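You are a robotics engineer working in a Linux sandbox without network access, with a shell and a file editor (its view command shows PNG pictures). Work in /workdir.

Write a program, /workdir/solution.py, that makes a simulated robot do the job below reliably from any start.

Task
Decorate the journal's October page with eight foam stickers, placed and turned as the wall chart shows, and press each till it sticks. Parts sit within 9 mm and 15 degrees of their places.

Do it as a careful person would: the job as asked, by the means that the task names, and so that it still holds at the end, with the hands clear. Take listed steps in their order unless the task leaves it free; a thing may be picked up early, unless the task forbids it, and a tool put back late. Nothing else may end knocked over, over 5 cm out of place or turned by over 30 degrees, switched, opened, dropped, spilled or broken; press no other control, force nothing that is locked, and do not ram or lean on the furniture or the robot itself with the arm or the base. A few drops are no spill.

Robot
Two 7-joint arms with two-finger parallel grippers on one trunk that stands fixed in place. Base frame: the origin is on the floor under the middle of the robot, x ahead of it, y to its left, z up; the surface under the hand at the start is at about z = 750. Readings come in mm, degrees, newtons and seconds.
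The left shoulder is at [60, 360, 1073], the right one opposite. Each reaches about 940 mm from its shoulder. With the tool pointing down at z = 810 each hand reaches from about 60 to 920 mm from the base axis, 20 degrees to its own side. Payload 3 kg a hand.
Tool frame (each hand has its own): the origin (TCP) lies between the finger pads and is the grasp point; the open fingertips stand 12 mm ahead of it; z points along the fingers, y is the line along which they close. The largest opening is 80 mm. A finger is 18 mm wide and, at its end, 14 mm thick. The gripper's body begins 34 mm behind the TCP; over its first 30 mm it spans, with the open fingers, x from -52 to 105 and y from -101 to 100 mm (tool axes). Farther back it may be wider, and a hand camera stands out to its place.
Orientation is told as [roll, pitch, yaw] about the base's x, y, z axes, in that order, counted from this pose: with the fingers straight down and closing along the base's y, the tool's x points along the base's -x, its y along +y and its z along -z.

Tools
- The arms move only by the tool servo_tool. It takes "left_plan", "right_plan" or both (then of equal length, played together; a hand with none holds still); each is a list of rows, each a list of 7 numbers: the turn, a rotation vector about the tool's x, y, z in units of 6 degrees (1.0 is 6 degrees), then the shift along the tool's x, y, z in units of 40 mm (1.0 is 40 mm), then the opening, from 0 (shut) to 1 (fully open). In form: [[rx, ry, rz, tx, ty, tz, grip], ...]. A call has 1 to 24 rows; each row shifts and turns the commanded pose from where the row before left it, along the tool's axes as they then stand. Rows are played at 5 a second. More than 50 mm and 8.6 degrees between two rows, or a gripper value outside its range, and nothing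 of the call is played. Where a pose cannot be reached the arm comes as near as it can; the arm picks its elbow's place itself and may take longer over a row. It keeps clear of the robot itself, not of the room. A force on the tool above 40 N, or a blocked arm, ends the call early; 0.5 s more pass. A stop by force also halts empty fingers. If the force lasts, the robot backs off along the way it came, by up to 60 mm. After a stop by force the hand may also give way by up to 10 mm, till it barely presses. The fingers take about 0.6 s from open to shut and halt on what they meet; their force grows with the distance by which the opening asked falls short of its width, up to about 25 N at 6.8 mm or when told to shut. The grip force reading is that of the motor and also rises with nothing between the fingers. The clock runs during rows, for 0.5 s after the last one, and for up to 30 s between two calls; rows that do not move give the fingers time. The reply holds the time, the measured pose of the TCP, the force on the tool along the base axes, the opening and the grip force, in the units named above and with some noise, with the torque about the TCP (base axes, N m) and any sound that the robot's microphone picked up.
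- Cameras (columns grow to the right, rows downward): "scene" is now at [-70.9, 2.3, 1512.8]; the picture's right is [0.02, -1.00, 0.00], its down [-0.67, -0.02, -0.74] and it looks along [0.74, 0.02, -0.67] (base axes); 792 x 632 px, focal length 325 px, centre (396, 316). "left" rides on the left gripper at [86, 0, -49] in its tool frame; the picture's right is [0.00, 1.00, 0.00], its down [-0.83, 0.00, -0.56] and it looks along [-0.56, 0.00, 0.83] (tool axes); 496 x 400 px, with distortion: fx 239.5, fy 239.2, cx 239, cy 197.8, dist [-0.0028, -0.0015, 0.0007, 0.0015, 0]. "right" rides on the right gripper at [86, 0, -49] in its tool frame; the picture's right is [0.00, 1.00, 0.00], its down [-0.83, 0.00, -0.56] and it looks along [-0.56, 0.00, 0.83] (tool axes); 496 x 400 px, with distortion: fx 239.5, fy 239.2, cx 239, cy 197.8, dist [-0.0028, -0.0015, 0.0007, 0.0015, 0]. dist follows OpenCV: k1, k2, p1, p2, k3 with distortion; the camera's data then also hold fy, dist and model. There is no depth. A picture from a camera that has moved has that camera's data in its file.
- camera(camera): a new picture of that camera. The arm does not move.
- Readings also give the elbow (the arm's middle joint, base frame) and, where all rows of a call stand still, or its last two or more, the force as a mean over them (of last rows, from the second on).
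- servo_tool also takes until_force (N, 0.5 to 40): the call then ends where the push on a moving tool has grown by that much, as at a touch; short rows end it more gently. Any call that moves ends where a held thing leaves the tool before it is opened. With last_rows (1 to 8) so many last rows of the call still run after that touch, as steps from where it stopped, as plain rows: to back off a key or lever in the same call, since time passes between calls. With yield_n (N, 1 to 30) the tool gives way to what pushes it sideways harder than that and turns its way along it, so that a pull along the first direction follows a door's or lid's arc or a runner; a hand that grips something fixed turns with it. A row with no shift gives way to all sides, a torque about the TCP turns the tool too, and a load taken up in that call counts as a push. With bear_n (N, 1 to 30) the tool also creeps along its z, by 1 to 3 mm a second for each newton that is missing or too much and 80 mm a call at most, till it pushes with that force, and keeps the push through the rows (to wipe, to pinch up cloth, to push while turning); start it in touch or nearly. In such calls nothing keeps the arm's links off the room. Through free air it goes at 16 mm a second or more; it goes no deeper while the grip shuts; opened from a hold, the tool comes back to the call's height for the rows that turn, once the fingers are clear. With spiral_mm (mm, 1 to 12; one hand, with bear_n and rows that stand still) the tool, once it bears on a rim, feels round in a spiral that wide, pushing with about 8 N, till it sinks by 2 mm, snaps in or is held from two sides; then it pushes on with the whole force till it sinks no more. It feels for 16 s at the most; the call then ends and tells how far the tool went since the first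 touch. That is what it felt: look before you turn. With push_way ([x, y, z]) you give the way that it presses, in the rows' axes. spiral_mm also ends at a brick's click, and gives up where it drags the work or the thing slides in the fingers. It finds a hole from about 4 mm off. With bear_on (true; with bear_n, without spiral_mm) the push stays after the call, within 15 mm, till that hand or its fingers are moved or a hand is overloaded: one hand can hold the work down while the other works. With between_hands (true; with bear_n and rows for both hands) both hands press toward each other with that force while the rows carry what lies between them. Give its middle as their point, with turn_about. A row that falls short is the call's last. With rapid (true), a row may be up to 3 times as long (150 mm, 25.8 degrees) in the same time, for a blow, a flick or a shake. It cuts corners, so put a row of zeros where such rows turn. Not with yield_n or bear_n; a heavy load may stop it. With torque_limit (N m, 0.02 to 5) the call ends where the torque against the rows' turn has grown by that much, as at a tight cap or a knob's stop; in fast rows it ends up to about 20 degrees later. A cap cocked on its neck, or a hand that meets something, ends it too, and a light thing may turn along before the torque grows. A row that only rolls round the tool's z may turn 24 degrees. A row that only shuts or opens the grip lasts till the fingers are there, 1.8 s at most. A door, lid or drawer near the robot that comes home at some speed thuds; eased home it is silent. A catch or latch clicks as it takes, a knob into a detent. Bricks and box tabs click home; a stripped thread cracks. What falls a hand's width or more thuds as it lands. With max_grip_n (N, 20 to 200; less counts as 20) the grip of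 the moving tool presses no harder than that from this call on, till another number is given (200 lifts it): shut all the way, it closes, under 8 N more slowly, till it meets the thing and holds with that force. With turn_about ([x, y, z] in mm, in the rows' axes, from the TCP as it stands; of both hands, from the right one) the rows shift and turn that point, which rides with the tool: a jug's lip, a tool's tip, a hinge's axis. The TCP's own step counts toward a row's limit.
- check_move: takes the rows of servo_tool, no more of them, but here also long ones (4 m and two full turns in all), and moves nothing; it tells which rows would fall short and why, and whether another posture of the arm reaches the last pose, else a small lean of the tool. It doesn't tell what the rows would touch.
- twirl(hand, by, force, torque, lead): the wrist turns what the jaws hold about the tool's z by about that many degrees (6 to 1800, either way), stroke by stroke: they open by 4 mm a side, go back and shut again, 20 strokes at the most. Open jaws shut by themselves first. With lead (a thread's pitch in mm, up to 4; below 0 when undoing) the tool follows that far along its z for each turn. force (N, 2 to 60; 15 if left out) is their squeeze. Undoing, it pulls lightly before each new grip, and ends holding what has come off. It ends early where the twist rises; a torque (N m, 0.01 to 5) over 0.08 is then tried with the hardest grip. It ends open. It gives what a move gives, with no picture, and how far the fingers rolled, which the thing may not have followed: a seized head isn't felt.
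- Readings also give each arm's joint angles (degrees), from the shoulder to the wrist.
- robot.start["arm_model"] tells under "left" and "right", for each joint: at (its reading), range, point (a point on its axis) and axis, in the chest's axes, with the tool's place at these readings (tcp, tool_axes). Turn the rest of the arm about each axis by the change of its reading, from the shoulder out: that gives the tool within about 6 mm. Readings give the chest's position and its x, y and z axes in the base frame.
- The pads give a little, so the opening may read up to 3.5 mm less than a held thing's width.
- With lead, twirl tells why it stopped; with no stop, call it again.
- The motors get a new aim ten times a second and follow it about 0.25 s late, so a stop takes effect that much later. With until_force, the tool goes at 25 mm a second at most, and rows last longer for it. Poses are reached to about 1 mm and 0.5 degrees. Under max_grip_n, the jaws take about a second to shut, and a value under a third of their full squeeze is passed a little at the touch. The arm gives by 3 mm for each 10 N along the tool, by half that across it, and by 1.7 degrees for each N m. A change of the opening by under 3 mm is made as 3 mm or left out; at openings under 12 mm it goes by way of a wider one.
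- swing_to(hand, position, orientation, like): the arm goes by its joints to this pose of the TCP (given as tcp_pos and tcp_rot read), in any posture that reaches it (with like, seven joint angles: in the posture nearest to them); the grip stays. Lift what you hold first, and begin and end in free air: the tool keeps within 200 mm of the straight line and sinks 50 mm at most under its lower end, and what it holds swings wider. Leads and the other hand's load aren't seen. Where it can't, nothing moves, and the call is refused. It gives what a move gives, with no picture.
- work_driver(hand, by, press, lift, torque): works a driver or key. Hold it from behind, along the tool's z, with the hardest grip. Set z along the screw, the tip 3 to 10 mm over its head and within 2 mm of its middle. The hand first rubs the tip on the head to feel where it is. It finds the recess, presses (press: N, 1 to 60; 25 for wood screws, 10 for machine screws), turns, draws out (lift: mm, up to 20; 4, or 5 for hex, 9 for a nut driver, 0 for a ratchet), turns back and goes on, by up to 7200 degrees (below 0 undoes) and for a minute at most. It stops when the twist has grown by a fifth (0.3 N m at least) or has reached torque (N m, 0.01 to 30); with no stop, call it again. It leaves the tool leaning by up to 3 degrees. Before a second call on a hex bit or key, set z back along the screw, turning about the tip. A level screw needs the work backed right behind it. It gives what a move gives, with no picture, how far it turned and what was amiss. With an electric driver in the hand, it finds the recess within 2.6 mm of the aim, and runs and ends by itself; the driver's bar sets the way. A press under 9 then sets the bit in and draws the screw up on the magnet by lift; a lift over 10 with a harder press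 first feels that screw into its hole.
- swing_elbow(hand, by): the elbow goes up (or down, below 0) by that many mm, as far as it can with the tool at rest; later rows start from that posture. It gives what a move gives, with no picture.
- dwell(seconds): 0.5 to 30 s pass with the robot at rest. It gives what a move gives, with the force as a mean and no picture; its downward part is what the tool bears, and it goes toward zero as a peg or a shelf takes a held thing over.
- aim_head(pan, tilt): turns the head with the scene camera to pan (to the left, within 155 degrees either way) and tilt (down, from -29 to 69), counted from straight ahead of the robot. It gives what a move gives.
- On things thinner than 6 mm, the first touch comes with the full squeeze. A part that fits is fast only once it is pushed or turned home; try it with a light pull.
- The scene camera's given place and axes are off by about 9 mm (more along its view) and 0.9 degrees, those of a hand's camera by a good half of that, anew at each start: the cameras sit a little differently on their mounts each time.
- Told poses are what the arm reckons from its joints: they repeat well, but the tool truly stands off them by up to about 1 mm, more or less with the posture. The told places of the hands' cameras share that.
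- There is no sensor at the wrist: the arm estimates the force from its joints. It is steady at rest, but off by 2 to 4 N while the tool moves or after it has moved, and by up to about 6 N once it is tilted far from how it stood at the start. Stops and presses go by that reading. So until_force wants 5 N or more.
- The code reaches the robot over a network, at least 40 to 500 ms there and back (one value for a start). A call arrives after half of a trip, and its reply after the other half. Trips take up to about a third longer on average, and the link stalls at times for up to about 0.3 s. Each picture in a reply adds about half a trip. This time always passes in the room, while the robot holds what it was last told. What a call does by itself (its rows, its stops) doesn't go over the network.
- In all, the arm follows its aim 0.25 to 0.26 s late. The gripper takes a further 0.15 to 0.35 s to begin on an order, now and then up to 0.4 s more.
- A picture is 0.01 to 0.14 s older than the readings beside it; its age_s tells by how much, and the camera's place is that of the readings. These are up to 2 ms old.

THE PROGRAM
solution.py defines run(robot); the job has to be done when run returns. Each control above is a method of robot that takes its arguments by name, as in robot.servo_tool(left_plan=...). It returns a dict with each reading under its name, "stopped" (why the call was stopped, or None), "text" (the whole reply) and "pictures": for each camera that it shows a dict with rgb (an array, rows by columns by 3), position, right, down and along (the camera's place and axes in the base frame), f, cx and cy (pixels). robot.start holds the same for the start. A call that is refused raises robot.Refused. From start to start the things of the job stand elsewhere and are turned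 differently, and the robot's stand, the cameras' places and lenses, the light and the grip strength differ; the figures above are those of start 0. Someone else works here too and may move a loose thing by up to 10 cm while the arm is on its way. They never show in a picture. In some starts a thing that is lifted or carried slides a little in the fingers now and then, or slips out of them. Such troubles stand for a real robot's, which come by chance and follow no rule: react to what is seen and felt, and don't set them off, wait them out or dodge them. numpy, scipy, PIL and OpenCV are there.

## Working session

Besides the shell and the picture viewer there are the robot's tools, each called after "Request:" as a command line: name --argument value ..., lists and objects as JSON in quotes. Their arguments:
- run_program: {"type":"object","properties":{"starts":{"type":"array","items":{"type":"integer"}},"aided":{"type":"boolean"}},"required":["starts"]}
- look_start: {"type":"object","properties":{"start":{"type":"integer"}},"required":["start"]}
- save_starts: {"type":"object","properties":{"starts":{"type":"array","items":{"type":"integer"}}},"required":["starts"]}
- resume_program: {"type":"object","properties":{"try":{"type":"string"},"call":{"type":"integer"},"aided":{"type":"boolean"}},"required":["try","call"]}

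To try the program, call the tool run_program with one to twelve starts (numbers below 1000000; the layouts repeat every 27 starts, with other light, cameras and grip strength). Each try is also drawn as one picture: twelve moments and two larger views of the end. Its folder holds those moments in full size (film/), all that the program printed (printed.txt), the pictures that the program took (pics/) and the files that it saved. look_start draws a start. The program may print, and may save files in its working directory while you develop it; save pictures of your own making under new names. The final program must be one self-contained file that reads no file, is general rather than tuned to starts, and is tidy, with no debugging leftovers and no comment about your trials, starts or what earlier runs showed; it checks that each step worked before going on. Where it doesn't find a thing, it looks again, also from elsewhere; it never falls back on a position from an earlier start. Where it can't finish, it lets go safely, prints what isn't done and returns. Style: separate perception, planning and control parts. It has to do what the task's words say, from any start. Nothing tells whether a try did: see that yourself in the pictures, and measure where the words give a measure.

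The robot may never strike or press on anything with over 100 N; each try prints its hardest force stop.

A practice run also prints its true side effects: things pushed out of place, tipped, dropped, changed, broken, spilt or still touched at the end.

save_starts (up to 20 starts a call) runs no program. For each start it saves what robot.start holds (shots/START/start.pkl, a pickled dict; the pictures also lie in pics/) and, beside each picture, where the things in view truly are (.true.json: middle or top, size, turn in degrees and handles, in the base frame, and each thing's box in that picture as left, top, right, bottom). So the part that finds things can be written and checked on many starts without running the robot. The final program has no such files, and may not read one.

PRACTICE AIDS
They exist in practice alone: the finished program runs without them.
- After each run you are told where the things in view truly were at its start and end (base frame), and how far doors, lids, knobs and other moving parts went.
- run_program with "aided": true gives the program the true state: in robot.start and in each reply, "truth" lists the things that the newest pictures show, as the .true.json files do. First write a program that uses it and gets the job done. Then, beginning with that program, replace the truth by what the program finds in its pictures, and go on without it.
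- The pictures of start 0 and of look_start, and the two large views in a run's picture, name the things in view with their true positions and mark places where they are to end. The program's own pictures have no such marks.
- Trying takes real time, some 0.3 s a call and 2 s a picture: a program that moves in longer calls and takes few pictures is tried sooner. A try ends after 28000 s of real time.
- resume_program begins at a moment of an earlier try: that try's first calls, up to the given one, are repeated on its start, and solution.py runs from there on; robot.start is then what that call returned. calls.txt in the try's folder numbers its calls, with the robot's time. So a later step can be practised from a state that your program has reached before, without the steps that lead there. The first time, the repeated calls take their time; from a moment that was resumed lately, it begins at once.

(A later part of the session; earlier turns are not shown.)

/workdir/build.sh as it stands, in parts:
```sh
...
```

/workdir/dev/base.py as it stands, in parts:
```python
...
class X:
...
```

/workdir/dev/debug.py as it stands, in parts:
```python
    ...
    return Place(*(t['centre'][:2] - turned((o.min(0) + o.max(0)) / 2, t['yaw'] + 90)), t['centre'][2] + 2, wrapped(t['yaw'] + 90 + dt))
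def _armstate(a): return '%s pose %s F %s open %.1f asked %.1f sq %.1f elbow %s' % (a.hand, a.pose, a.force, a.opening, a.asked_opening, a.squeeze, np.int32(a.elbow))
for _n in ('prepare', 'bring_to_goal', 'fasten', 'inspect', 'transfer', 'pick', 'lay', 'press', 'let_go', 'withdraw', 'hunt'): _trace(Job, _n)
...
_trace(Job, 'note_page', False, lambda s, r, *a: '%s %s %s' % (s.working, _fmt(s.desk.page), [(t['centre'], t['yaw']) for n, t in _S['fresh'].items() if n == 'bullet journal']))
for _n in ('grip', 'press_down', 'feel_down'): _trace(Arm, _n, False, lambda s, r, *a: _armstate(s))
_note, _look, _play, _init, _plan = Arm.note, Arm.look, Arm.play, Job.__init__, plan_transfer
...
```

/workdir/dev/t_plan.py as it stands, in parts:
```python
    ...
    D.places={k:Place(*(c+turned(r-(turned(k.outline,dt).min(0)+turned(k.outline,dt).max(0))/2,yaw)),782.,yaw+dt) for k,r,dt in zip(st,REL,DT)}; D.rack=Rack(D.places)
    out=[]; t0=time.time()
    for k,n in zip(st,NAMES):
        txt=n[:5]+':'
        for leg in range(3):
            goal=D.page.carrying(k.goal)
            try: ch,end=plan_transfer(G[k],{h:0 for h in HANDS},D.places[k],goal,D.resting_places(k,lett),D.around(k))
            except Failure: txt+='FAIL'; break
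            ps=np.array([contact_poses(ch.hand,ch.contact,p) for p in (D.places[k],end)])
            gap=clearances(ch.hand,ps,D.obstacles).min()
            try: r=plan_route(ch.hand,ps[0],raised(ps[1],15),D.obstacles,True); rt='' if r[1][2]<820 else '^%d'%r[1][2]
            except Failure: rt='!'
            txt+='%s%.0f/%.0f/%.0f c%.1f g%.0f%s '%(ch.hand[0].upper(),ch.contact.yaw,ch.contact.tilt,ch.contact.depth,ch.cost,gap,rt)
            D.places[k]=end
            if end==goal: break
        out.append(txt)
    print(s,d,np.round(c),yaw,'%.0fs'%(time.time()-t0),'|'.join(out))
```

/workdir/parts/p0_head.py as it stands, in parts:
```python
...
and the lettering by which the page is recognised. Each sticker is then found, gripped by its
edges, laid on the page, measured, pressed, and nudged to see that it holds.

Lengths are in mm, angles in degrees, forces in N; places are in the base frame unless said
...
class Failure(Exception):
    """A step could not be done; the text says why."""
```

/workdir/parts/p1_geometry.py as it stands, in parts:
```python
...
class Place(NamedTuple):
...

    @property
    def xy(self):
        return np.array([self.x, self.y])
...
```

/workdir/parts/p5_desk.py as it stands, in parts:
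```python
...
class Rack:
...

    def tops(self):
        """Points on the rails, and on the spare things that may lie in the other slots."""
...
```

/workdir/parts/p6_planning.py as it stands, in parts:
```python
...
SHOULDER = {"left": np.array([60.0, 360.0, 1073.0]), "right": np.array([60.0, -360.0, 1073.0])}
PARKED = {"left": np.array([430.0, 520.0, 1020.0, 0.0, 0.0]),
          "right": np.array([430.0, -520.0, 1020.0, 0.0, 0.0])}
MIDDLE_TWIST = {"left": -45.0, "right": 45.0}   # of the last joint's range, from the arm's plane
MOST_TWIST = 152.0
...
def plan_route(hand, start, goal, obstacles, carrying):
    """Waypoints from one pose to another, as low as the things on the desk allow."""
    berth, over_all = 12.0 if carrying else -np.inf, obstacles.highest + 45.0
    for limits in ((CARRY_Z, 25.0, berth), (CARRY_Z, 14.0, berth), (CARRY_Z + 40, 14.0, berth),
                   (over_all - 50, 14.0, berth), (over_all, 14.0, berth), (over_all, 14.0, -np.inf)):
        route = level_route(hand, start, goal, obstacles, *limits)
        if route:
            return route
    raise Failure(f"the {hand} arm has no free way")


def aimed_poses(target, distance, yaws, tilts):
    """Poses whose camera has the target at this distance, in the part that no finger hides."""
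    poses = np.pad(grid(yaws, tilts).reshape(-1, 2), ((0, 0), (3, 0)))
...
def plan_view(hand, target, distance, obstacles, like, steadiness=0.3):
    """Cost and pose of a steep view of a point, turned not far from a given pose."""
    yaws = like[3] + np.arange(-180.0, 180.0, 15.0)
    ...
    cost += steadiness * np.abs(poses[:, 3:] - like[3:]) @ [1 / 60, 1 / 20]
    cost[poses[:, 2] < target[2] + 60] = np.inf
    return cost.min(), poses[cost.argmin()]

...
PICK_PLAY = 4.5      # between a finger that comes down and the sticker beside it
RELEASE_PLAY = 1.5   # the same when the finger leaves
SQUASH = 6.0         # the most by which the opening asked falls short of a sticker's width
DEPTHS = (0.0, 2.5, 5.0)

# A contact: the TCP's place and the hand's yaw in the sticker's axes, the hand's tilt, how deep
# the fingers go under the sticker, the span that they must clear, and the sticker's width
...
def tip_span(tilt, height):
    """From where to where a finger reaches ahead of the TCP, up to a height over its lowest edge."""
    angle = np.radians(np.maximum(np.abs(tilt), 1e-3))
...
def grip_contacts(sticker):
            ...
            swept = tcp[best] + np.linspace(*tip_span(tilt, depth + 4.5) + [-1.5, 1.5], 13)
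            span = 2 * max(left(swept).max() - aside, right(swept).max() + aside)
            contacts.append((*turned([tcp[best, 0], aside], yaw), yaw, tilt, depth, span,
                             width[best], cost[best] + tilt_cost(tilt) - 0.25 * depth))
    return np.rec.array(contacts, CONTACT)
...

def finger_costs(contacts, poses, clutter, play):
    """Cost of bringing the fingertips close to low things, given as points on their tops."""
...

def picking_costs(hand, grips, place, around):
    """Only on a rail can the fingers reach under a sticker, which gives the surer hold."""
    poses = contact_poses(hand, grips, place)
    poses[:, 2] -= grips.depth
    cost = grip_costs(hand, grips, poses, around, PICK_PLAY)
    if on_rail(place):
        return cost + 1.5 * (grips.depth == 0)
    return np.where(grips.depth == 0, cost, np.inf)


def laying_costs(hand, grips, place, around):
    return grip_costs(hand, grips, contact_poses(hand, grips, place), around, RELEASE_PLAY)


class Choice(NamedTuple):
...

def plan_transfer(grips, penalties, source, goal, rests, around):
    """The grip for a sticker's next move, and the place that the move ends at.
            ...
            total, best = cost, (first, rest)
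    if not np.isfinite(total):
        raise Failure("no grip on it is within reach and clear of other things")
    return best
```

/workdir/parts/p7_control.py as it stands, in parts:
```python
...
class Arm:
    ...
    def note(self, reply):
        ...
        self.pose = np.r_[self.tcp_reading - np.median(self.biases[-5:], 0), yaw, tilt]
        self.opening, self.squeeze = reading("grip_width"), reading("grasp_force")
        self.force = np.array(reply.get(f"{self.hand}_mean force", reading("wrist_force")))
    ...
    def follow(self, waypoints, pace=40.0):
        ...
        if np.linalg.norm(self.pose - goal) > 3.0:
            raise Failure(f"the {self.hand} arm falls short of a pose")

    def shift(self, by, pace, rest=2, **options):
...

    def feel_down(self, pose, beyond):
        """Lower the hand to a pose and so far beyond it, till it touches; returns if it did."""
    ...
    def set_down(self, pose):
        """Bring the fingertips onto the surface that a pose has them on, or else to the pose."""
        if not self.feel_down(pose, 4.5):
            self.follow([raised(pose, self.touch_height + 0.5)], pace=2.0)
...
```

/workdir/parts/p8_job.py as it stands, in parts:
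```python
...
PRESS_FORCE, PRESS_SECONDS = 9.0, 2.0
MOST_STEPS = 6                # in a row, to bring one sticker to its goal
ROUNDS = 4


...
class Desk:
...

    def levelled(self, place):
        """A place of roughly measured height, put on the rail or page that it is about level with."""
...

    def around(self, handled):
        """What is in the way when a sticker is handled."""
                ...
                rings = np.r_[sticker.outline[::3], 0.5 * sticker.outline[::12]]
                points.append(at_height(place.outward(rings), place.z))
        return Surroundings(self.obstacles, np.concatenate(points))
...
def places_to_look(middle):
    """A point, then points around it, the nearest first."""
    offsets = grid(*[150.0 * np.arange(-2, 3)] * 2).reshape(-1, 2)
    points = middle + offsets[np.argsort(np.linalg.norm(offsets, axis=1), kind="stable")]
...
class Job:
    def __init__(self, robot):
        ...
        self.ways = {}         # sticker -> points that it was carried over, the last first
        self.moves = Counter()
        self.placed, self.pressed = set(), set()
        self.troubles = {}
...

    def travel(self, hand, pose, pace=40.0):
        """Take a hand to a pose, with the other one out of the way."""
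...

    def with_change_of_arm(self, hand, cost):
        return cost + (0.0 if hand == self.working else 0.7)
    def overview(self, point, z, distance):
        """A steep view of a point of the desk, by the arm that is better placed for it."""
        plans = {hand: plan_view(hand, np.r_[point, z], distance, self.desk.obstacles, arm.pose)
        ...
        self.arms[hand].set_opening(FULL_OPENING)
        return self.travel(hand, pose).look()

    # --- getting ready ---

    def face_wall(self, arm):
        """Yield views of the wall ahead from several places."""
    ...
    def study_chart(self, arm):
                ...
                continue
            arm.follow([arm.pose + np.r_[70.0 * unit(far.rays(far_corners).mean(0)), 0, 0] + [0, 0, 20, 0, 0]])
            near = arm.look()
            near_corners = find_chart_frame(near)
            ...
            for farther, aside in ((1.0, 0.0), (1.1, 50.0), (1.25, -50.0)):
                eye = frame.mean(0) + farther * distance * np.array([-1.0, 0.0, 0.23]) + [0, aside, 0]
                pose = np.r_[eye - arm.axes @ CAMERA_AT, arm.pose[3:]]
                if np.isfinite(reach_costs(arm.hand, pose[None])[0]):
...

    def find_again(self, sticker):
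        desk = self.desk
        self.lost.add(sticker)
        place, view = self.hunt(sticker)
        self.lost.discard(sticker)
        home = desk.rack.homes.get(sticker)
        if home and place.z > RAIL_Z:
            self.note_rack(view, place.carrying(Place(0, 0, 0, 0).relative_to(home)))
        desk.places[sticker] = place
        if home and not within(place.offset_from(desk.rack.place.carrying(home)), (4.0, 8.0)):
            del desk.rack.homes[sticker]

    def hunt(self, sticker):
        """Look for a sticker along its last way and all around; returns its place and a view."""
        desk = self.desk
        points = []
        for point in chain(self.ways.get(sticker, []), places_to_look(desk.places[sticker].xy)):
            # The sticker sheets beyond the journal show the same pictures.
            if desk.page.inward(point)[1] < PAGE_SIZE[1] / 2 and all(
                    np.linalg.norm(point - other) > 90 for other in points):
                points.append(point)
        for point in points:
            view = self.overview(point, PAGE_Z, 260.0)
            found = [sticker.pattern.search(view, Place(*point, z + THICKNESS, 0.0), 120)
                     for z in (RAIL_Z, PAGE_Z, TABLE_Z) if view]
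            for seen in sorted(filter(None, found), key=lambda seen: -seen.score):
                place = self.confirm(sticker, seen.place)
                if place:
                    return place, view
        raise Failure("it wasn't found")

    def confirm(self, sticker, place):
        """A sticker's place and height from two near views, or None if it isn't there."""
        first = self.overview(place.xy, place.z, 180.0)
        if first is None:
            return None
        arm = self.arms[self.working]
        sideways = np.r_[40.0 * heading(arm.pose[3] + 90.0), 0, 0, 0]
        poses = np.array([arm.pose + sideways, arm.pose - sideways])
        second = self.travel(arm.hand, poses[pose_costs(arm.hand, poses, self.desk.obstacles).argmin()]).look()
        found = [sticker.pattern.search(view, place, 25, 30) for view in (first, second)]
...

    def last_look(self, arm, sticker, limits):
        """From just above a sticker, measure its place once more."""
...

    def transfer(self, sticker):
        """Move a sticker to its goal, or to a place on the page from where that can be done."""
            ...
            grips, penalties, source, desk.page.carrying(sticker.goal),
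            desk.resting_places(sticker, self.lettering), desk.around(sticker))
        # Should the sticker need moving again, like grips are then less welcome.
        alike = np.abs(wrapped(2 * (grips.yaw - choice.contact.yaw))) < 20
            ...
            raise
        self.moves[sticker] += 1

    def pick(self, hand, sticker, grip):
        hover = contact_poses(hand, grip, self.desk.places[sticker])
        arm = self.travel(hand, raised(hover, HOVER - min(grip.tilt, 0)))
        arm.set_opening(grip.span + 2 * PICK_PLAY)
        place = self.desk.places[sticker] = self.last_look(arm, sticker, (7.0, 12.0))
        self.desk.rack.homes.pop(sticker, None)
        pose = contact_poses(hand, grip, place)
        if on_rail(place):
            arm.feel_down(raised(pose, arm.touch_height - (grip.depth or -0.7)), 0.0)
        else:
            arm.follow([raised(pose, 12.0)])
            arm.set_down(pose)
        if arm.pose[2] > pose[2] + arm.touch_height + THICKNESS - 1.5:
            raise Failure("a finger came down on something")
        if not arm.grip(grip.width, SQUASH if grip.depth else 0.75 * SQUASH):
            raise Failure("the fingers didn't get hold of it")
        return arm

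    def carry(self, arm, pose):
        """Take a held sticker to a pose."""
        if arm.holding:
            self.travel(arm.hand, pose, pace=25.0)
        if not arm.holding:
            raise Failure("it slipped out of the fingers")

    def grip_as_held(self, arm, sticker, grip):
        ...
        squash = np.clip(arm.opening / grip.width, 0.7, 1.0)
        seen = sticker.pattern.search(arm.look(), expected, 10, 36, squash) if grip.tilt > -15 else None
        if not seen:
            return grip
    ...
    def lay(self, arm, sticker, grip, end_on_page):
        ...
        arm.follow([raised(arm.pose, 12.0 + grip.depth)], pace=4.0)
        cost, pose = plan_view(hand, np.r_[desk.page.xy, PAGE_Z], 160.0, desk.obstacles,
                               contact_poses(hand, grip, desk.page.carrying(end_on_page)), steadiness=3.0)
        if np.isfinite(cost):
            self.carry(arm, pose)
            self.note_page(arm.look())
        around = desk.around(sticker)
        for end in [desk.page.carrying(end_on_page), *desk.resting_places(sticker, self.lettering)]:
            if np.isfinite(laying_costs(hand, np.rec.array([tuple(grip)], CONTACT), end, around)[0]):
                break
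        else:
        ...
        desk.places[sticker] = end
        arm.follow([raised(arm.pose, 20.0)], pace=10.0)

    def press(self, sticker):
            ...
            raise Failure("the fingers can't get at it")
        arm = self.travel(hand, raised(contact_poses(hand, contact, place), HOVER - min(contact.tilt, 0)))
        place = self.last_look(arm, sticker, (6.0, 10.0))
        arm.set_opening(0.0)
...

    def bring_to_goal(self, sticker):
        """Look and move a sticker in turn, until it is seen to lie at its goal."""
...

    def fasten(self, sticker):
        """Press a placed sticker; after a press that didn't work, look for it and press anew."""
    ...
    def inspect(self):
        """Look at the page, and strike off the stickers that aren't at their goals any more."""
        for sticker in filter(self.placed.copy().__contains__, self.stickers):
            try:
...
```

View /workdir/view/s1.png

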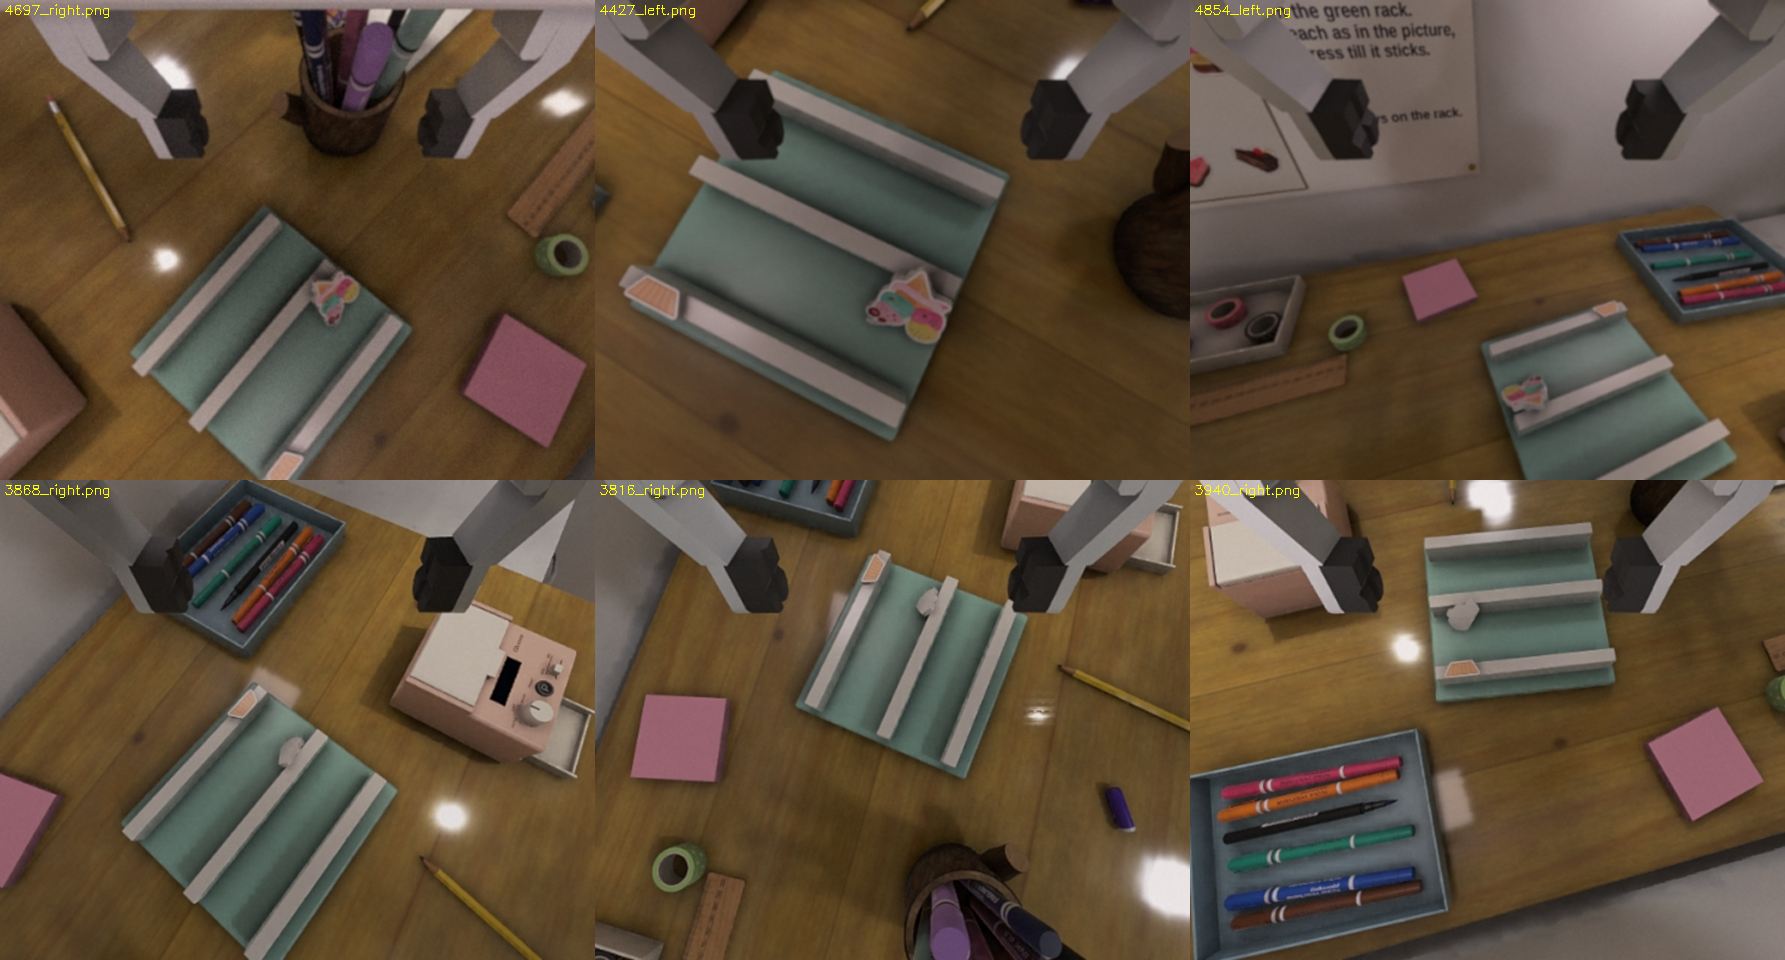

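```bash
cd /workdir; cat > dev/t_lean.py <<'E'
exec(open('/workdir/dev/lib.py').read())
import os,time
d='/workdir/runs/021_start99'; e=pickle.load(open('dev/set.pkl','rb'))[d]
v=picview(e['chart'],80,e['M']['left']); st,let=read_chart(v,find_chart_frame(v)); k=st[0]
c=np.array([815,-15,770.])
V=[]
for f in sorted(glob.glob(d+'/pics/*.png')):
    if not 4400<int(os.path.basename(f).split('_')[0])<4900: continue
    v=picview(f,80,e['M']['left' if 'left' in f else 'right']); p=v.pixels(c)
    if 25<p[0]<470 and 25<p[1]<255 and np.linalg.norm(v.eye-c)<380 and all(np.linalg.norm(v.eye-o.eye)>25 for o in V): v.f=f; V.append(v)
F=[]
for v in V:
    t0=time.time(); s=k.pattern.search(v,Place(*c,0),110,least_score=0.1); dt=time.time()-t0
    out=[]
    for ly in (37,-37):
        l=k.pattern.search(v,Place(*s.place[:3],0,*turned([0,ly],5.4)),15,least_score=0.1); out.append(l)
    print(v.f[-14:],np.int32(v.eye-c),'%.1fs flat %.2f'%(dt,s.score),np.round(s.place[:4]),' lean+ %.2f lean- %.2f'%tuple(o.score if o else 0 for o in out),np.round(out[0].place[:4]))
    F.append((v,s))
for (a,sa),(b,sb) in zip(F,F[1:]):
    px=[[v.pixels(np.array(s.place[:3]))] for v,s in ((a,sa),(b,sb))]
    p=Place(*triangulate([a,b],px)[0],sa.place.turn)
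    r=k.pattern.refine([a,b],p,Place._fields); print(int(np.linalg.norm(a.eye-b.eye)),np.round(p[:4]),'->',np.round(r.place,1),'%.2f'%r.score)
E
python3 dev/t_lean.py
```

```text
/4425_left.png [ 20  55 244] 0.5s flat 0.88 [812. -25. 770.   9.]  lean+ 0.98 lean- 0.89 [812. -25. 770.   5.]
/4427_left.png [-11 -17 160] 0.5s flat 0.75 [812. -22. 770.   7.]  lean+ 0.98 lean- 0.89 [812. -22. 770.   4.]Traceback (most recent call last):
  File "/workdir/dev/t_lean.py", line 16, in <module>
    l=k.pattern.search(v,Place(*s.place[:3],0,*turned([0,ly],5.4)),15,least_score=0.1); out.append(l)
                                ^^^^^^^
AttributeError: 'NoneType' object has no attribute 'place'
```

```bash
cd /workdir; python3 - <<'E'
s=open('dev/t_lean.py').read()
s=s.replace("    out=[]\n","    if not s: print(v.f[-14:],'none'); continue\n    out=[]\n").replace("np.round(out[0].place[:4]))","out[0] and np.round(out[0].place[:4]))")
open('dev/t_lean.py','w').write(s)
E
python3 dev/t_lean.py
```

```text
/4425_left.png [ 20  55 244] 0.5s flat 0.88 [812. -25. 770.   9.]  lean+ 0.98 lean- 0.89 [812. -25. 770.   5.]
/4427_left.png [-11 -17 160] 0.5s flat 0.75 [812. -22. 770.   7.]  lean+ 0.98 lean- 0.89 [812. -22. 770.   4.]
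/4443_left.png none
/4556_left.png [-27 -21 227] 0.6s flat 0.70 [813. -22. 770.   8.]  lean+ 0.97 lean- 0.82 [813. -22. 769.   4.]
/4562_left.png [ -28 -165  244] 0.5s flat 0.61 [811. -19. 770.   2.]  lean+ 0.94 lean- 0.62 [813. -17. 769.   3.]
/4565_left.png [-28 134 243] 0.5s flat 0.67 [814. -27. 770.  15.]  lean+ 0.97 lean- 0.66 [814. -28. 770.   6.]
4570_right.png [-71 -70 230] 0.5s flat 0.53 [812. -23. 770.   4.]  lean+ 0.93 lean- 0.51 [816. -21. 767.   4.]
/4584_left.png [122 133 243] 0.4s flat 0.89 [808. -27. 770.   6.]  lean+ 0.98 lean- 0.63 [808. -28. 770.   4.]
4629_right.png [-24 -17 254] 0.4s flat 0.72 [813. -22. 770.   7.]  lean+ 0.97 lean- 0.86 [813. -21. 769.   4.]
4631_right.png [-174  -17  254] 0.4s flat 0.48 [707. -12. 770.  37.]  lean+ 0.44 lean- 0.48 [706. -13. 771.  41.]
/4640_left.png [-100   44  276] 0.4s flat 0.52 [812. -25. 770.  12.]  lean+ 0.92 lean- 0.52 [814. -25. 769.   7.]
115 [812. -23. 776.   9.] -> [811.9 -22.7 775.8   3.8  -6.   40.4] 0.98
69 [811. -23. 780.   7.] -> [811.5 -22.5 781.    3.7  -6.6  42.2] 0.99
144 [811. -23. 775.   8.] -> [812.1 -22.  776.6   3.6  -6.8  41. ] 0.97
300 [812. -23. 776.   2.] -> [812.3 -23.  777.9   3.8  -6.8  41.4] 0.96
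210 [812. -24. 774.  15.] -> [812.9 -23.2 777.1   3.4  -6.5  41.8] 0.97
281 [811. -25. 775.   4.] -> [812.6 -23.5 778.1   3.4  -6.3  42.2] 0.98
211 [812. -22. 778.   6.] -> [812.7 -22.2 778.9   3.6  -5.7  41.8] 0.95
149 [859.  18. 202.   7.] -> [868.    9.6 202.    1.4   0.5  -2.6] 0.33
98 [716.  -9. 911.  37.] -> [715.8  -8.7 910.7  36.7   0.    0. ] 0.00
```

```bash
cd /workdir; cat > dev/ed.py <<'E'
def sub(f,a,b,n=1):
    f='/workdir/parts/'+f if not f.startswith('/') else f
    import glob
    f=glob.glob(f+'*')[0]
    s=open(f).read(); assert s.count(a)>=1,(f,a); assert n==0 or s.count(a)==1,(f,a,'many'); open(f,'w').write(s.replace(a,b))
def between(f,start,end,new):
    import glob
    f=glob.glob('/workdir/parts/'+f+'*')[0]
    s=open(f).read(); i=s.index(start); j=s.index(end,i) if end else len(s); open(f,'w').write(s[:i]+new+s[j:])
E
python3 - <<'E'
exec(open('/workdir/dev/ed.py').read())
sub('p0','''edges, laid on the page, measured, pressed, and nudged to see that it holds.
''','''edges, laid on the page and measured there. When all lie right, each is pressed with a felt force.
''')
sub('p0','''    """A step could not be done; the text says why."""
''','''    """A step could not be done; the text says why."""


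class OutOfReach(Failure):
    """An arm could not get to a pose, though it met nothing."""


class Impasse(Failure):
    """There is no use in trying the step again before something else has changed."""
''')
# desk
sub('p5','''    def tops(self):''','''    def slopes(self):
        """The planes in which a sticker would lean against a rail."""
        return [Place(*self.place.outward([rail + side * 18.0, np.mean(self.ends)]), RAIL_Z - 5.0,
                      0.0, *turned([0.0, side * 40.0], self.place.turn))
                for rail, side in product(self.rails, (-1, 1))]

    def tops(self):''')
# planning
sub('p6','''PARKED = {"left": np.array([430.0, 520.0, 1020.0, 0.0, 0.0]),
          "right": np.array([430.0, -520.0, 1020.0, 0.0, 0.0])}
''','''PARKED = {"left": np.array([585.0, 570.0, 1030.0, 0.0, 0.0]),
          "right": np.array([585.0, -570.0, 1030.0, 0.0, 0.0])}
PARKED_JOINTS = [-22.0, 5.0, 0.0, 120.0, 0.0, 55.0, -22.0]
''')
between('p6','    berth, over_all = ','def aimed_poses','''    berth, over_all = 12.0 if carrying else -np.inf, obstacles.highest + 45.0
    for limits in ((CARRY_Z, 25.0, berth), (CARRY_Z, 14.0, berth), (CARRY_Z + 40, 14.0, berth),
                   (over_all - 50, 14.0, berth), (over_all, 14.0, berth),
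                   (over_all, 14.0, -np.inf)):
        route = level_route(hand, start, goal, obstacles, *limits)
        if route:
            return route
    raise OutOfReach(f"the {hand} arm has no free way")


''')
sub('p6','''    """Cost and pose of a steep view of a point, turned not far from a given pose."""''','''    """Cost and pose of a steep, clear view of a point, turned not far from a given pose."""''')
sub('p6','''    cost[poses[:, 2] < target[2] + 60] = np.inf
''','''    eyes = poses[:, :3] + tool_axes(poses) @ CAMERA_AT
    sight_lines = target + np.linspace(0.25, 0.95, 12)[:, None, None] * (eyes - target)
    cost += 3.0 * np.clip(1.0 - obstacles.gap(sight_lines).min(0) / 15.0, 0.0, 1.0)
    cost[poses[:, 2] < target[2] + 60] = np.inf
''')
sub('p6','RELEASE_PLAY = 1.5 ','RELEASE_PLAY = 2.0 ')
sub('p6','''DEPTHS = (0.0, 2.5, 5.0)
''','''DEPTHS = (0.0, 2.5, 5.0)
PAD_SWELL = 1.5      # by which a pad stands out behind its tip, where deep grips hold
''')
sub('p6','''    """From where to where a finger reaches ahead of the TCP, up to a height over its lowest edge."""''','''    """From where to where a finger reaches ahead of the TCP, up to a height over its tip."""''')
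sub('p6','''right(swept).max() + aside)
''','''right(swept).max() + aside)
            span += 2 * PAD_SWELL * (depth > 0)
''')
sub('p6','''def finger_costs(''','''def picking_poses(hand, grips, place):
    """Poses of grips at their depths, leaning with the sticker as far as a hand's pose can."""
    level, middle = contact_poses(hand, grips, place), np.array(place[:3])
    points = middle + (level[..., :3] - at_height(0 * level[..., :2], grips.depth) - middle) @ place.tipping.T
    axes = place.tipping @ tool_axes(level)
    angles = np.stack([bearing(axes[..., :2, 1]) - 90.0, np.degrees(np.arcsin(axes[..., 2, 0]))], -1)
    return within_twist(hand, np.concatenate([points, angles], -1))


def finger_costs(''')
between('p6','def picking_costs(','def laying_costs','''def picking_costs(hand, grips, place, around):
    """Where the fingers can reach under a sticker, that gives the surer hold."""
    poses = picking_poses(hand, grips, place)
    cost = grip_costs(hand, grips, poses, around, PICK_PLAY)
    if place.lean:
        askew = heading(poses[:, 3]) @ [place.lean_x, place.lean_y]
        grounded = poses[:, 2] - tip_depth(poses[:, 4]) < RACK_FLOOR_Z + 1.0
        return np.where(grounded, np.inf, cost + (askew / (4.0 + grips.depth)) ** 2)
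    if on_rail(place):
        return cost + 1.5 * (grips.depth == 0)
    return np.where(grips.depth == 0, cost, np.inf)


''')
sub('p6','def plan_transfer(grips, penalties, source, goal, rests, around):','def plan_transfer(grips, penalties, source, goal, rests, around, most_cost):')
sub('p6','''    if not np.isfinite(total):
        raise Failure("no grip''','''    if total >= most_cost:
        raise Impasse("no grip''')
# control
sub('p7','''        self.opening, self.squeeze =''','''        self.joints = np.array(reading("joint angles"))
        self.opening, self.squeeze =''')
sub('p7','''            raise Failure(f"the {self.hand} arm falls short of a pose")
''','''            raise OutOfReach(f"the {self.hand} arm falls short of a pose")

    @property
    def winding(self):
        """How far the upper arm's two upright joints have turned against each other."""
        return abs(self.joints[2])

    def swing_home(self):
        """From near the parked pose, go to it in the posture that leaves the joints most room."""
        try:
            self.note(self.robot.swing_to(
                hand=self.hand, position=PARKED[self.hand][:3].tolist(),
                orientation=[0.0, 0.0, 0.0], like=PARKED_JOINTS))
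        except self.robot.Refused as refusal:
            raise OutOfReach(f"the {self.hand} arm refused to swing: {refusal}") from refusal
''')
between('p7','    def feel_down(','    @property\n    def touch_height','''    def feel_down(self, pose, above, beyond=0.0):
        """Lower the hand from so far above a pose to so far beyond it; returns if it touched."""
        self.follow([raised(pose, above)], pace=12.0)
        for _ in range(3):
            way = DOWN * (self.pose[2] - pose[2] + beyond)
            if not self.shift(way, 1.0, rest=0, until_force=6.0):
                return False
            if self.pose[2] < pose[2] + self.touch_height + 1.0:
                break
        return True

''')
sub('p7','self.feel_down(pose, 4.5)','self.feel_down(pose, 4.0, 4.5)')
E
python3 - <<'E'
import pickle,numpy as np
for s in (0,2):
    r=pickle.load(open(f'/workdir/runs/022_start{s}/travel.pkl','rb'))
    for h in ('left','right'):
        J=np.array([x[2] for x in r if x[0]==h]); print(s,h,len(J),'J3 pct',np.percentile(J[:,2],[0,5,25,50,75,95,100]).round(),'step',np.percentile(np.abs(np.diff(J[:,2])),[50,90,99,100]).round(), 'J1',J[:,0].min(),J[:,0].max())
E
```

```text
0 left 111 J3 pct [ 36.  43.  50.  62.  72. 115. 130.] step [ 5. 18. 64. 88.] J1 -144.4 23.0
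0 right 104 J3 pct [ 33.  42.  54.  62. 118. 146. 164.] step [ 6. 26. 63. 68.] J1 -146.9 29.7
2 left 106 J3 pct [ 35.  44.  60. 103. 121. 147. 151.] step [ 4. 29. 54. 94.] J1 -139.8 27.4
2 right 103 J3 pct [ 44.  48.  62. 102. 116. 130. 143.] step [ 6. 35. 60. 63.] J1 -145.9 23.8
```

```bash
cd /workdir; python3 - <<'E'
import pickle,numpy as np
np.set_printoptions(linewidth=200,suppress=True)
R=[]
for s in (0,2):
    r=pickle.load(open(f'/workdir/runs/022_start{s}/travel.pkl','rb'))
    for h,p,J,e in r:
        sh=np.array([60,360 if h=='left' else -360]); R.append((np.linalg.norm(p[:2]-sh),p[2],p[4],*J))
R=np.array(R)
for lo in range(300,950,75):
    m=(R[:,0]>=lo)&(R[:,0]<lo+75)
    if m.any(): print(lo,m.sum(),'J3',np.percentile(R[m,5],[0,25,50,75,100]).round(),'J2',np.percentile(R[m,4],[0,50,100]).round(),'J1',np.percentile(R[m,3],[0,50,100]).round())
E
```

```text
375 53 J3 [ 35.  56.  72. 114. 126.] J2 [-58. -25.  61.] J1 [-147.  -88.  -20.]
450 35 J3 [ 52.  68.  92. 100. 120.] J2 [-80.   7.  52.] J1 [-108.  -60.  -25.]
525 42 J3 [ 42.  66.  77. 113. 138.] J2 [-82.  28.  60.] J1 [-124.  -50.  -10.]
600 69 J3 [ 46.  57.  71. 113. 145.] J2 [-82.  39.  66.] J1 [-134.  -52.   14.]
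675 96 J3 [ 39.  52.  62. 105. 164.] J2 [-85.  53.  73.] J1 [-144.  -24.   24.]
750 84 J3 [ 33.  54.  62. 119. 150.] J2 [-85.  60.  81.] J1 [-146.   -7.   28.]
825 45 J3 [ 46.  59.  67. 130. 153.] J2 [-78.  68.  83.] J1 [-137.   -1.   30.]
```

```bash
cd /workdir; python3 - <<'E'
exec(open('/workdir/dev/ed.py').read())
between('p6','def picking_poses(','def finger_costs(','''def picking_poses(hand, grips, place):
    """Poses of grips at their depths, leaning with the sticker as far as a hand's pose can."""
    level, middle = contact_poses(hand, grips, place), np.array(place[:3])
    level[..., 2] -= grips.depth
    points = middle + (level[..., :3] - middle) @ place.tipping.T
    axes = place.tipping @ tool_axes(level)
    yaw, tilt = bearing(axes[..., :2, 1]) - 90.0, np.degrees(np.arcsin(axes[..., 2, 0]))
    return within_twist(hand, np.concatenate([points, np.stack([yaw, tilt], -1)], -1))


''')
between('p7','    @property\n    def winding','    def swing_home','''    @property
    def wound_up(self):
        """Whether the upper arm has rolled over, which leaves its joints little room."""
        return abs(self.joints[2]) > 100.0

''')
sub('p8','''MOST_STEPS = 6                # in a row, to bring one sticker to its goal
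ROUNDS = 4
''','''LEAST_LEAN = 12.0             # a sticker that seems to lean less is handled as a level one
CLEAR_COST = 25.0             # a dearer move would bring the fingers onto something
MOVES_IN_A_ROW, MOST_MOVES, MOST_VAIN_HUNTS = 5, 14, 3    # for each sticker
ROUNDS = 4
''')
between('p8','    def levelled(','    def around(','''    def settled(self, sticker, place):
        """A roughly measured place, corrected by what the sticker must be resting on."""
        if place.lean > LEAST_LEAN:
            lowest = place.on_face(turned(sticker.outline, place.turn))[:, 2].min()
            sunk = RACK_FLOOR_Z + THICKNESS * place.tipping[2, 2] - lowest
            if abs(sunk) < 6.0 and self.rack.covers(place.xy):
                return place._replace(z=place.z + sunk)
            return place
        place = Place(*place[:4])
        if abs(place.z - RAIL_Z - THICKNESS) < 3.0 and self.rack.covers(place.xy):
            return place._replace(z=RAIL_Z + THICKNESS)
        if abs(place.z - PAGE_Z - THICKNESS) < 3.0 and self.on_page(place):
            return place._replace(z=PAGE_Z + THICKNESS)
        return place

''')
sub('p8','''                points.append(at_height(place.outward(rings), place.z))''','''                points.append(place.on_face(turned(rings, place.turn)))''')
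sub('p8','150.0 * np.arange(-2, 3)','170.0 * np.arange(-3, 4)')
sub('p8','''        self.moves = Counter()
''','''        self.moves, self.vain_hunts = Counter(), Counter()
''')
between('p8','    def travel(','    def with_change_of_arm','''    def go(self, arm, pose, pace=40.0):
        arm.follow(plan_route(arm.hand, arm.pose, pose, self.desk.obstacles, arm.holding), pace)

    def travel(self, hand, pose):
        """Take an empty hand to a pose, with the other one out of the way."""
        arm = self.arms[hand]
        if self.working != hand or arm.wound_up:
            self.park()
        self.working = hand
        try:
            self.go(arm, pose)
        except OutOfReach:
            self.park()
            self.working = hand
            self.go(arm, pose)
        return arm

    def park(self):
        """Take the working hand aside, and unwind its arm there."""
        arm = self.arms.get(self.working)
        if arm is None:
            return
        try:
            self.go(arm, PARKED[arm.hand])
        except OutOfReach:
            if np.linalg.norm(arm.pose[:3] - PARKED[arm.hand][:3]) > 100.0:
                raise
        if arm.wound_up or np.linalg.norm(arm.pose - PARKED[arm.hand]) > 5.0:
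            arm.swing_home()
        self.working = None

''')
sub('p8','''        """A steep view of a point of the desk, by the arm that is better placed for it."""''','''        """A steep view of a point of the desk by the better placed arm; None if out of reach."""''')
sub('p8','''        return self.travel(hand, pose).look()
''','''        try:
            return self.travel(hand, pose).look()
        except OutOfReach:
            return None
''')
sub('p8','''            arm.follow([arm.pose + np.r_[70.0 * unit(far.rays(far_corners).mean(0)), 0, 0] + [0, 0, 20, 0, 0]])
''','''            closer = 70.0 * unit(far.rays(far_corners).mean(0))
            arm.follow([raised(arm.pose + np.r_[closer, 0, 0], 20.0)])
''')
sub('p8','''                eye = frame.mean(0) + farther * distance * np.array([-1.0, 0.0, 0.23]) + [0, aside, 0]
''','''                eye = frame.mean(0) + [-farther * distance, aside, 0.23 * farther * distance]
''')
sub('p8','''        seen = (self.lettering.search(view, page, 15, 8) if reach < 200 else None) \\
            or self.lettering.search(view, page, reach, 45)
''','''        seen = (self.lettering.search(view, page, 15, 8) if reach < 200 else None) \\
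            or self.lettering.search(view, page, reach, 45)
''')
between('p8','    def find_again(','    def last_look(','''    def find_again(self, sticker):
        """Find a lost sticker; if it moved along with the rack, follow the rack too."""
        desk = self.desk
        self.lost.add(sticker)
        place, view = self.hunt(sticker)
        self.lost.discard(sticker)
        home = desk.rack.homes.get(sticker)
        if home and place.z > RAIL_Z and place.lean < LEAST_LEAN:
            self.note_rack(view, place.carrying(Place(0, 0, 0, 0).relative_to(home)))
        desk.places[sticker] = desk.settled(sticker, place)
        if home and not within(place.offset_from(desk.rack.place.carrying(home)), (4.0, 8.0)):
            del desk.rack.homes[sticker]

    def hunt(self, sticker):
        """Look for a sticker along its last way and all around; returns its place and a view."""
        desk, last = self.desk, self.desk.places[sticker].xy
        likely = [*self.ways.get(sticker, []), last, desk.rack.place.xy, desk.page.xy]
        visited = []
        for point in chain(likely, places_to_look(last)):
            if self.vain_hunts[sticker] >= MOST_VAIN_HUNTS:
                break
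            # The sticker sheets beyond the journal show the same pictures.
            if desk.page.inward(point)[1] > PAGE_SIZE[1] / 2 or any(
                    np.linalg.norm(point - other) < 80 for other in visited):
                continue
            visited.append(point)
            view = self.overview(point, PAGE_Z, 260.0 - 30.0 * self.vain_hunts[sticker])
            if view is None:
                continue
            planes = [Place(*point, (RAIL_Z + PAGE_Z) / 2, 0.0)]
            if np.linalg.norm(point - desk.rack.place.xy) < 130:
                planes += desk.rack.slopes()
            found = filter(None, (sticker.pattern.search(view, plane, 120) for plane in planes))
            for seen in sorted(found, key=lambda seen: -seen.score)[:2]:
                place = self.confirm(sticker, seen.place)
                if place:
                    return place, view
        self.vain_hunts[sticker] += 1
        raise Impasse("it wasn't found")

    def confirm(self, sticker, place):
        """A sticker's place, height and lean from two near views, or None if it isn't there."""
        first = self.overview(place.xy, np.clip(place.z, TABLE_Z, RAIL_Z), 180.0)
        if first is None:
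            return None
        arm = self.arms[self.working]
        poses = arm.pose + np.outer([40.0, -40.0], np.r_[heading(arm.pose[3] + 90.0), 0, 0, 0])
        self.go(arm, poses[pose_costs(arm.hand, poses, self.desk.obstacles).argmin()])
        views = [first, arm.look()]
        found = [sticker.pattern.search(view, place, 30, 30, least_score=0.6) for view in views]
        if not all(found):
            return None
        pixels = [[view.pixels(np.array(seen.place[:3]))] for view, seen in zip(views, found)]
        start = Place(*triangulate(views, pixels)[0], *found[0].place[3:])
        place, score = sticker.pattern.refine(views, start, free=Place._fields)
        return place if TABLE_Z - 2 < place.z < RAIL_Z + 40 and score > 0.85 else None

''')
sub('p8','''    def transfer(self, sticker):''','''    def transfer(self, sticker, most_cost):''')
sub('p8','''desk.around(sticker))
        # Should''','''desk.around(sticker), most_cost)
        self.moves[sticker] += 1
        # Should''')
sub('p8','''            raise
        self.moves[sticker] += 1
''','''            raise
''')
between('p8','    def pick(','    def carry(','''    def pick(self, hand, sticker, grip):
        desk = self.desk
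        hover = picking_poses(hand, grip, desk.places[sticker])
        arm = self.travel(hand, raised(hover, grip.depth + HOVER - min(hover[4], 0)))
        arm.set_opening(grip.span + 2 * PICK_PLAY + 0.15 * desk.places[sticker].lean)
        place = desk.places[sticker] = self.last_look(arm, sticker, (7.0, 12.0))
        desk.rack.homes.pop(sticker, None)
        pose = picking_poses(hand, grip, place)
        if place.lean:
            arm.feel_down(raised(pose, arm.touch_height), 25.0)
        elif on_rail(place):
            arm.feel_down(raised(pose, arm.touch_height + 0.7 * (grip.depth == 0)), 11.0)
        else:
            arm.follow([raised(pose, 12.0)])
            arm.set_down(pose)
        # Whatever goes wrong from here on may have tipped the sticker or shows a wrong height.
        self.lost.add(sticker)
        if arm.pose[2] > pose[2] + grip.depth + arm.touch_height + THICKNESS - 1.5:
            raise Failure("a finger came down on something")
        if not arm.grip(grip.width, SQUASH if grip.depth else 0.75 * SQUASH):
            raise Failure("the fingers didn't get hold of it")
        return arm

''')
sub('p8','''            self.lost.add(sticker)
            raise
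''','''            raise
        self.lost.discard(sticker)
''')
sub('p8','self.travel(arm.hand, pose, pace=25.0)','self.go(arm, pose, pace=25.0)')
sub('p8','''        seen = sticker.pattern.search(arm.look(), expected, 10, 36, squash) if grip.tilt > -15 else None
''','''        seen = grip.tilt > -15 and sticker.pattern.search(arm.look(), expected, 10, 36, squash)
''')
sub('p8','''        cost, pose = plan_view(hand, np.r_[desk.page.xy, PAGE_Z], 160.0, desk.obstacles,
                               contact_poses(hand, grip, desk.page.carrying(end_on_page)), steadiness=3.0)
''','''        laying = contact_poses(hand, grip, desk.page.carrying(end_on_page))
        cost, pose = plan_view(hand, np.r_[desk.page.xy, PAGE_Z], 160.0, desk.obstacles, laying,
                               steadiness=3.0)
''')
sub('p8','''        around = desk.around(sticker)
        for end in [desk.page.carrying(end_on_page), *desk.resting_places(sticker, self.lettering)]:
            if np.isfinite(laying_costs(hand, np.rec.array([tuple(grip)], CONTACT), end, around)[0]):
''','''        around, grips = desk.around(sticker), np.rec.array([tuple(grip)], CONTACT)
        for end in [desk.page.carrying(end_on_page), *desk.resting_places(sticker, self.lettering)]:
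            if np.isfinite(laying_costs(hand, grips, end, around)[0]):
''')
sub('p8','''        arm.follow([raised(arm.pose, 20.0)], pace=10.0)
''','''        arm.follow([raised(arm.pose, 8.0)], pace=4.0)
        arm.set_opening(arm.asked_opening + 12.0)    # in case it still hangs on a pad
        arm.follow([raised(arm.pose, 12.0)], pace=12.0)
''')
sub('p8','''        arm = self.travel(hand, raised(contact_poses(hand, contact, place), HOVER - min(contact.tilt, 0)))
''','''        hover = raised(contact_poses(hand, contact, place), HOVER - min(contact.tilt, 0))
        arm = self.travel(hand, hover)
''')
between('p8','    def bring_to_goal(','    def fasten(','''    def bring_to_goal(self, sticker, most_cost):
        """Look and move a sticker in turn, until it is seen to lie at its goal."""
        for moves_left in range(MOVES_IN_A_ROW, -1, -1):
            try:
                place = self.locate(sticker)
                limits = CLOSE_ENOUGH if self.moves[sticker] < 3 else GOOD_ENOUGH
                if within(self.offset(sticker), limits) and not place.lean:
                    self.placed.add(sticker)
                    return
                if not moves_left or self.moves[sticker] >= MOST_MOVES:
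                    raise Impasse("it couldn't be brought to its place")
                self.transfer(sticker, most_cost)
            except Failure as failure:
                self.give_up_step(sticker, failure)
                if isinstance(failure, Impasse):
                    return

''')
sub('p8','''            for sticker in 2 * self.stickers:
                if sticker not in self.placed:
                    self.bring_to_goal(sticker)
''','''            for most_cost, sticker in product((CLEAR_COST, CLEAR_COST, np.inf), self.stickers):
                if sticker not in self.placed:
                    self.bring_to_goal(sticker, most_cost)
''')
sub('p8','''        for sticker in filter(self.placed.copy().__contains__, self.stickers):
''','''        for sticker in [sticker for sticker in self.stickers if sticker in self.placed]:
''')
sub('/workdir/dev/t_plan.py','D.around(k))','D.around(k),np.inf)')
sub('/workdir/dev/debug.py',"for _n in ('grip', 'press_down', 'feel_down')","for _n in ('grip', 'press_down', 'feel_down', 'swing_home')")
sub('/workdir/dev/debug.py',"elbow %s' % (a.hand, a.pose, a.force, a.opening, a.asked_opening, a.squeeze, np.int32(a.elbow))","elbow %s' % (a.hand, a.pose, a.force, a.opening, a.asked_opening, a.squeeze, np.int32(a.joints))")
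E
./build.sh; python3 dev/t_plan.py 0 5 18 | cut -c1-420
```

```text
1835 solution.py
grips 2.4s
0 [0. 0.] [781. -86.] -9.0 3s ice c:R60/-20/2 c1.9 g17 L276/0/0 c0.3 g40 |donut:L258/0/5 c2.6 g10^897 |ice l:R54/-8/5 c0.5 g29 L294/-25/0 c5.0 g10 |macar:R186/25/0 c6.1 g16 |straw:L270/-8/5 c1.1 g29 |cupca:R108/0/5 c-1.2 g31 L72/20/0 c2.7 g21 |chees:R132/0/0 c2.0 g32 |choco:R72/0/5 c1.8 g30 
5 [   0. -100.] [ 750. -172.] 0.0 4s ice c:R96/-8/5 c-0.8 g27 L276/0/0 c0.3 g40 |donut:R90/0/5 c1.6 g27 L294/0/0 c0.2 g17 |ice l:R60/0/5 c-0.2 g31 L294/-25/0 c5.0 g10 |macar:R0/-8/0 c1.7 g14 |straw:R90/8/5 c0.4 g29 |cupca:R108/0/5 c-1.2 g32 L246/0/0 c2.8 g24 |chees:R132/0/0 c2.0 g32 |choco:R72/0/5 c1.8 g30 
18 [0. 0.] [797. -87.] 4.0 3s ice c:R180/25/0 c8.3 g23 L276/0/0 c0.3 g40 |donut:L246/0/5 c3.2 g16^852 |ice l:R54/-14/2 c0.7 g26 L294/-25/0 c5.0 g10 |macar:R186/25/0 c6.9 g16 |straw:L270/-20/5 c2.0 g16 |cupca:R108/0/5 c-1.2 g30 L72/20/0 c2.7 g21 |chees:R132/8/0 c2.1 g29 |choco:R72/0/5 c1.8 g30 
```

```bash
cd /workdir; python3 - <<'E'
exec(open('/workdir/dev/ed.py').read())
sub('p8','''        arm.follow([raised(arm.pose, 8.0)], pace=4.0)''','''        arm.follow([raised(arm.pose, 10.0)], pace=5.0)''')
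sub('p8','''        likely = [*self.ways.get(sticker, []), last, desk.rack.place.xy, desk.page.xy]
        visited = []
        for point in chain(likely, places_to_look(last)):
            if self.vain_hunts[sticker] >= MOST_VAIN_HUNTS:
                break
''','''        if self.vain_hunts[sticker] >= MOST_VAIN_HUNTS:
            raise Impasse("it wasn't found")
        likely = [*self.ways.get(sticker, []), last, desk.rack.place.xy, desk.page.xy]
        visited = []
        for point in chain(likely, places_to_look(last)):
''')
s=open('/workdir/dev/t_plan.py').read()
s=s[:s.index("    out=[]; t0")]+'''    for k,n in zip(st,NAMES):
        txt=n[:5]+':'; keep=dict(D.places)
        for slope in (D.rack.slopes()[1],D.rack.slopes()[3]):
          for turn in range(0,360,45):
            p=slope._replace(turn=turn); low=p.on_face(turned(k.outline,turn))[:,2].min(); z=p.z+RACK_FLOOR_Z+4*p.tipping[2,2]-low
            dd=max((778-z+5.2)/0.839,2+turned(k.outline,turn-D.rack.place.turn)[:,0].min()*-0.766*(z+(z-758)<778))
            p=p._replace(z=z); xy=p.xy+(dd-12)*heading(D.rack.place.turn); p=p._replace(x=xy[0],y=xy[1])
            D.places={k:p}
            try:
                ch,end=plan_transfer(G[k],{h:0 for h in HANDS},p,D.page.carrying(k.goal),D.resting_places(k,lett)[:10],D.around(k),np.inf)
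                txt+=' %s%.0f/%.0f:%.0f(%.0f)'%(ch.hand[0].upper(),picking_poses(ch.hand,ch.contact,p)[4],ch.contact.depth,ch.cost,ch.contact.cost)
            except Failure: txt+=' FAIL'
          txt+=' |'
        D.places=keep; print(txt)
'''
open('/workdir/dev/t_plan2.py','w').write(s)
E
time python3 dev/t_plan2.py 0
```

```text
grips 3.1s
ice c: R-15/2:4(2) R-15/2:9(6) R-15/0:6(3) R-15/0:10(9) R-15/0:41(3) R-15/2:6(4) R-15/2:6(4) R-15/2:9(6) | R-6/5:64(-0) R-4/5:64(2) R2/5:94(-1) R-4/5:68(2) R-0/5:68(3) R0/5:64(4) R-6/5:92(1) R2/5:71(1) |
donut: R-15/0:4(3) R-15/2:3(2) R-15/2:5(3) R-15/2:4(2) R-15/5:4(2) R-15/5:3(1) R-15/2:5(4) R-15/2:4(1) | R1/5:95(0) R-1/5:97(2) R-0/5:95(2) R-1/5:98(1) R1/5:95(0) R1/5:98(4) R-0/5:96(2) R-1/5:95(1) |
ice l: R-15/2:3(1) R-15/0:3(2) R-15/2:4(2) R-15/5:2(0) R-15/2:2(1) R-15/2:3(1) R-15/0:5(4) R-15/5:2(0) | R-2/5:94(0) R-1/5:96(2) R1/5:99(2) R-1/5:95(1) R1/5:96(1) R-1/5:97(2) R-2/5:95(1) R-2/5:101(-1) |
macar: R15/0:6(5) R-15/5:12(8) R-15/2:4(1) R-14/0:19(14) R-15/0:5(3) R-15/2:12(11) R-15/2:3(2) R-15/0:22(19) | R2/5:87(-0) R-1/5:94(1) R-2/5:107(3) R2/5:98(3) R-2/5:85(1) R-1/5:94(1) R-6/5:103(-1) R1/5:97(1) |
straw: R-15/5:2(0) R-15/2:6(5) R-15/5:5(1) R-15/2:5(3) R-15/2:2(1) R-15/2:7(4) R-15/2:3(2) R-15/2:5(3) | R-2/5:98(3) R-2/5:97(2) R-1/5:99(0) R-1/5:90(0) R-0/5:98(5) R-2/5:93(2) R-0/5:94(5) R2/5:89(1) |
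cupca: R-14/2:7(2) R-15/2:4(3) R-15/5:4(2) R-13/5:7(2) R-15/0:7(6) R-15/5:4(2) R15/2:5(5) R-15/5:8(6) | R-2/5:96(3) R-1/5:95(2) R-0/5:95(2) R-2/5:99(4) R0/5:97(0) R1/5:97(3) R-2/5:96(7) R1/5:99(-0) |
chees: R-15/5:7(5) R-15/2:3(2) R-14/2:9(6) R-15/5:4(3) R-15/2:6(5) R15/5:3(2) R15/5:12(10) R-15/2:4(2) | R-0/5:95(2) R-1/5:100(-0) R-0/5:96(3) R1/5:101(11) R-1/5:92(5) R1/5:99(5) R-3/5:94(7) R-2/5:96(9) |
choco: R-15/5:3(1) R-15/2:6(4) R-15/5:3(1) R-14/5:4(1) R-15/5:3(1) R-14/2:6(3) R15/2:4(2) R-15/0:5(3) | R-3/5:94(2) R-2/5:97(3) R-0/5:99(3) R-1/5:94(1) R-3/5:97(2) R-2/5:101(3) R1/5:99(5) R-1/5:96(1) |
real	0m27.059s
user	0m25.887s
sys	0m1.148s
```

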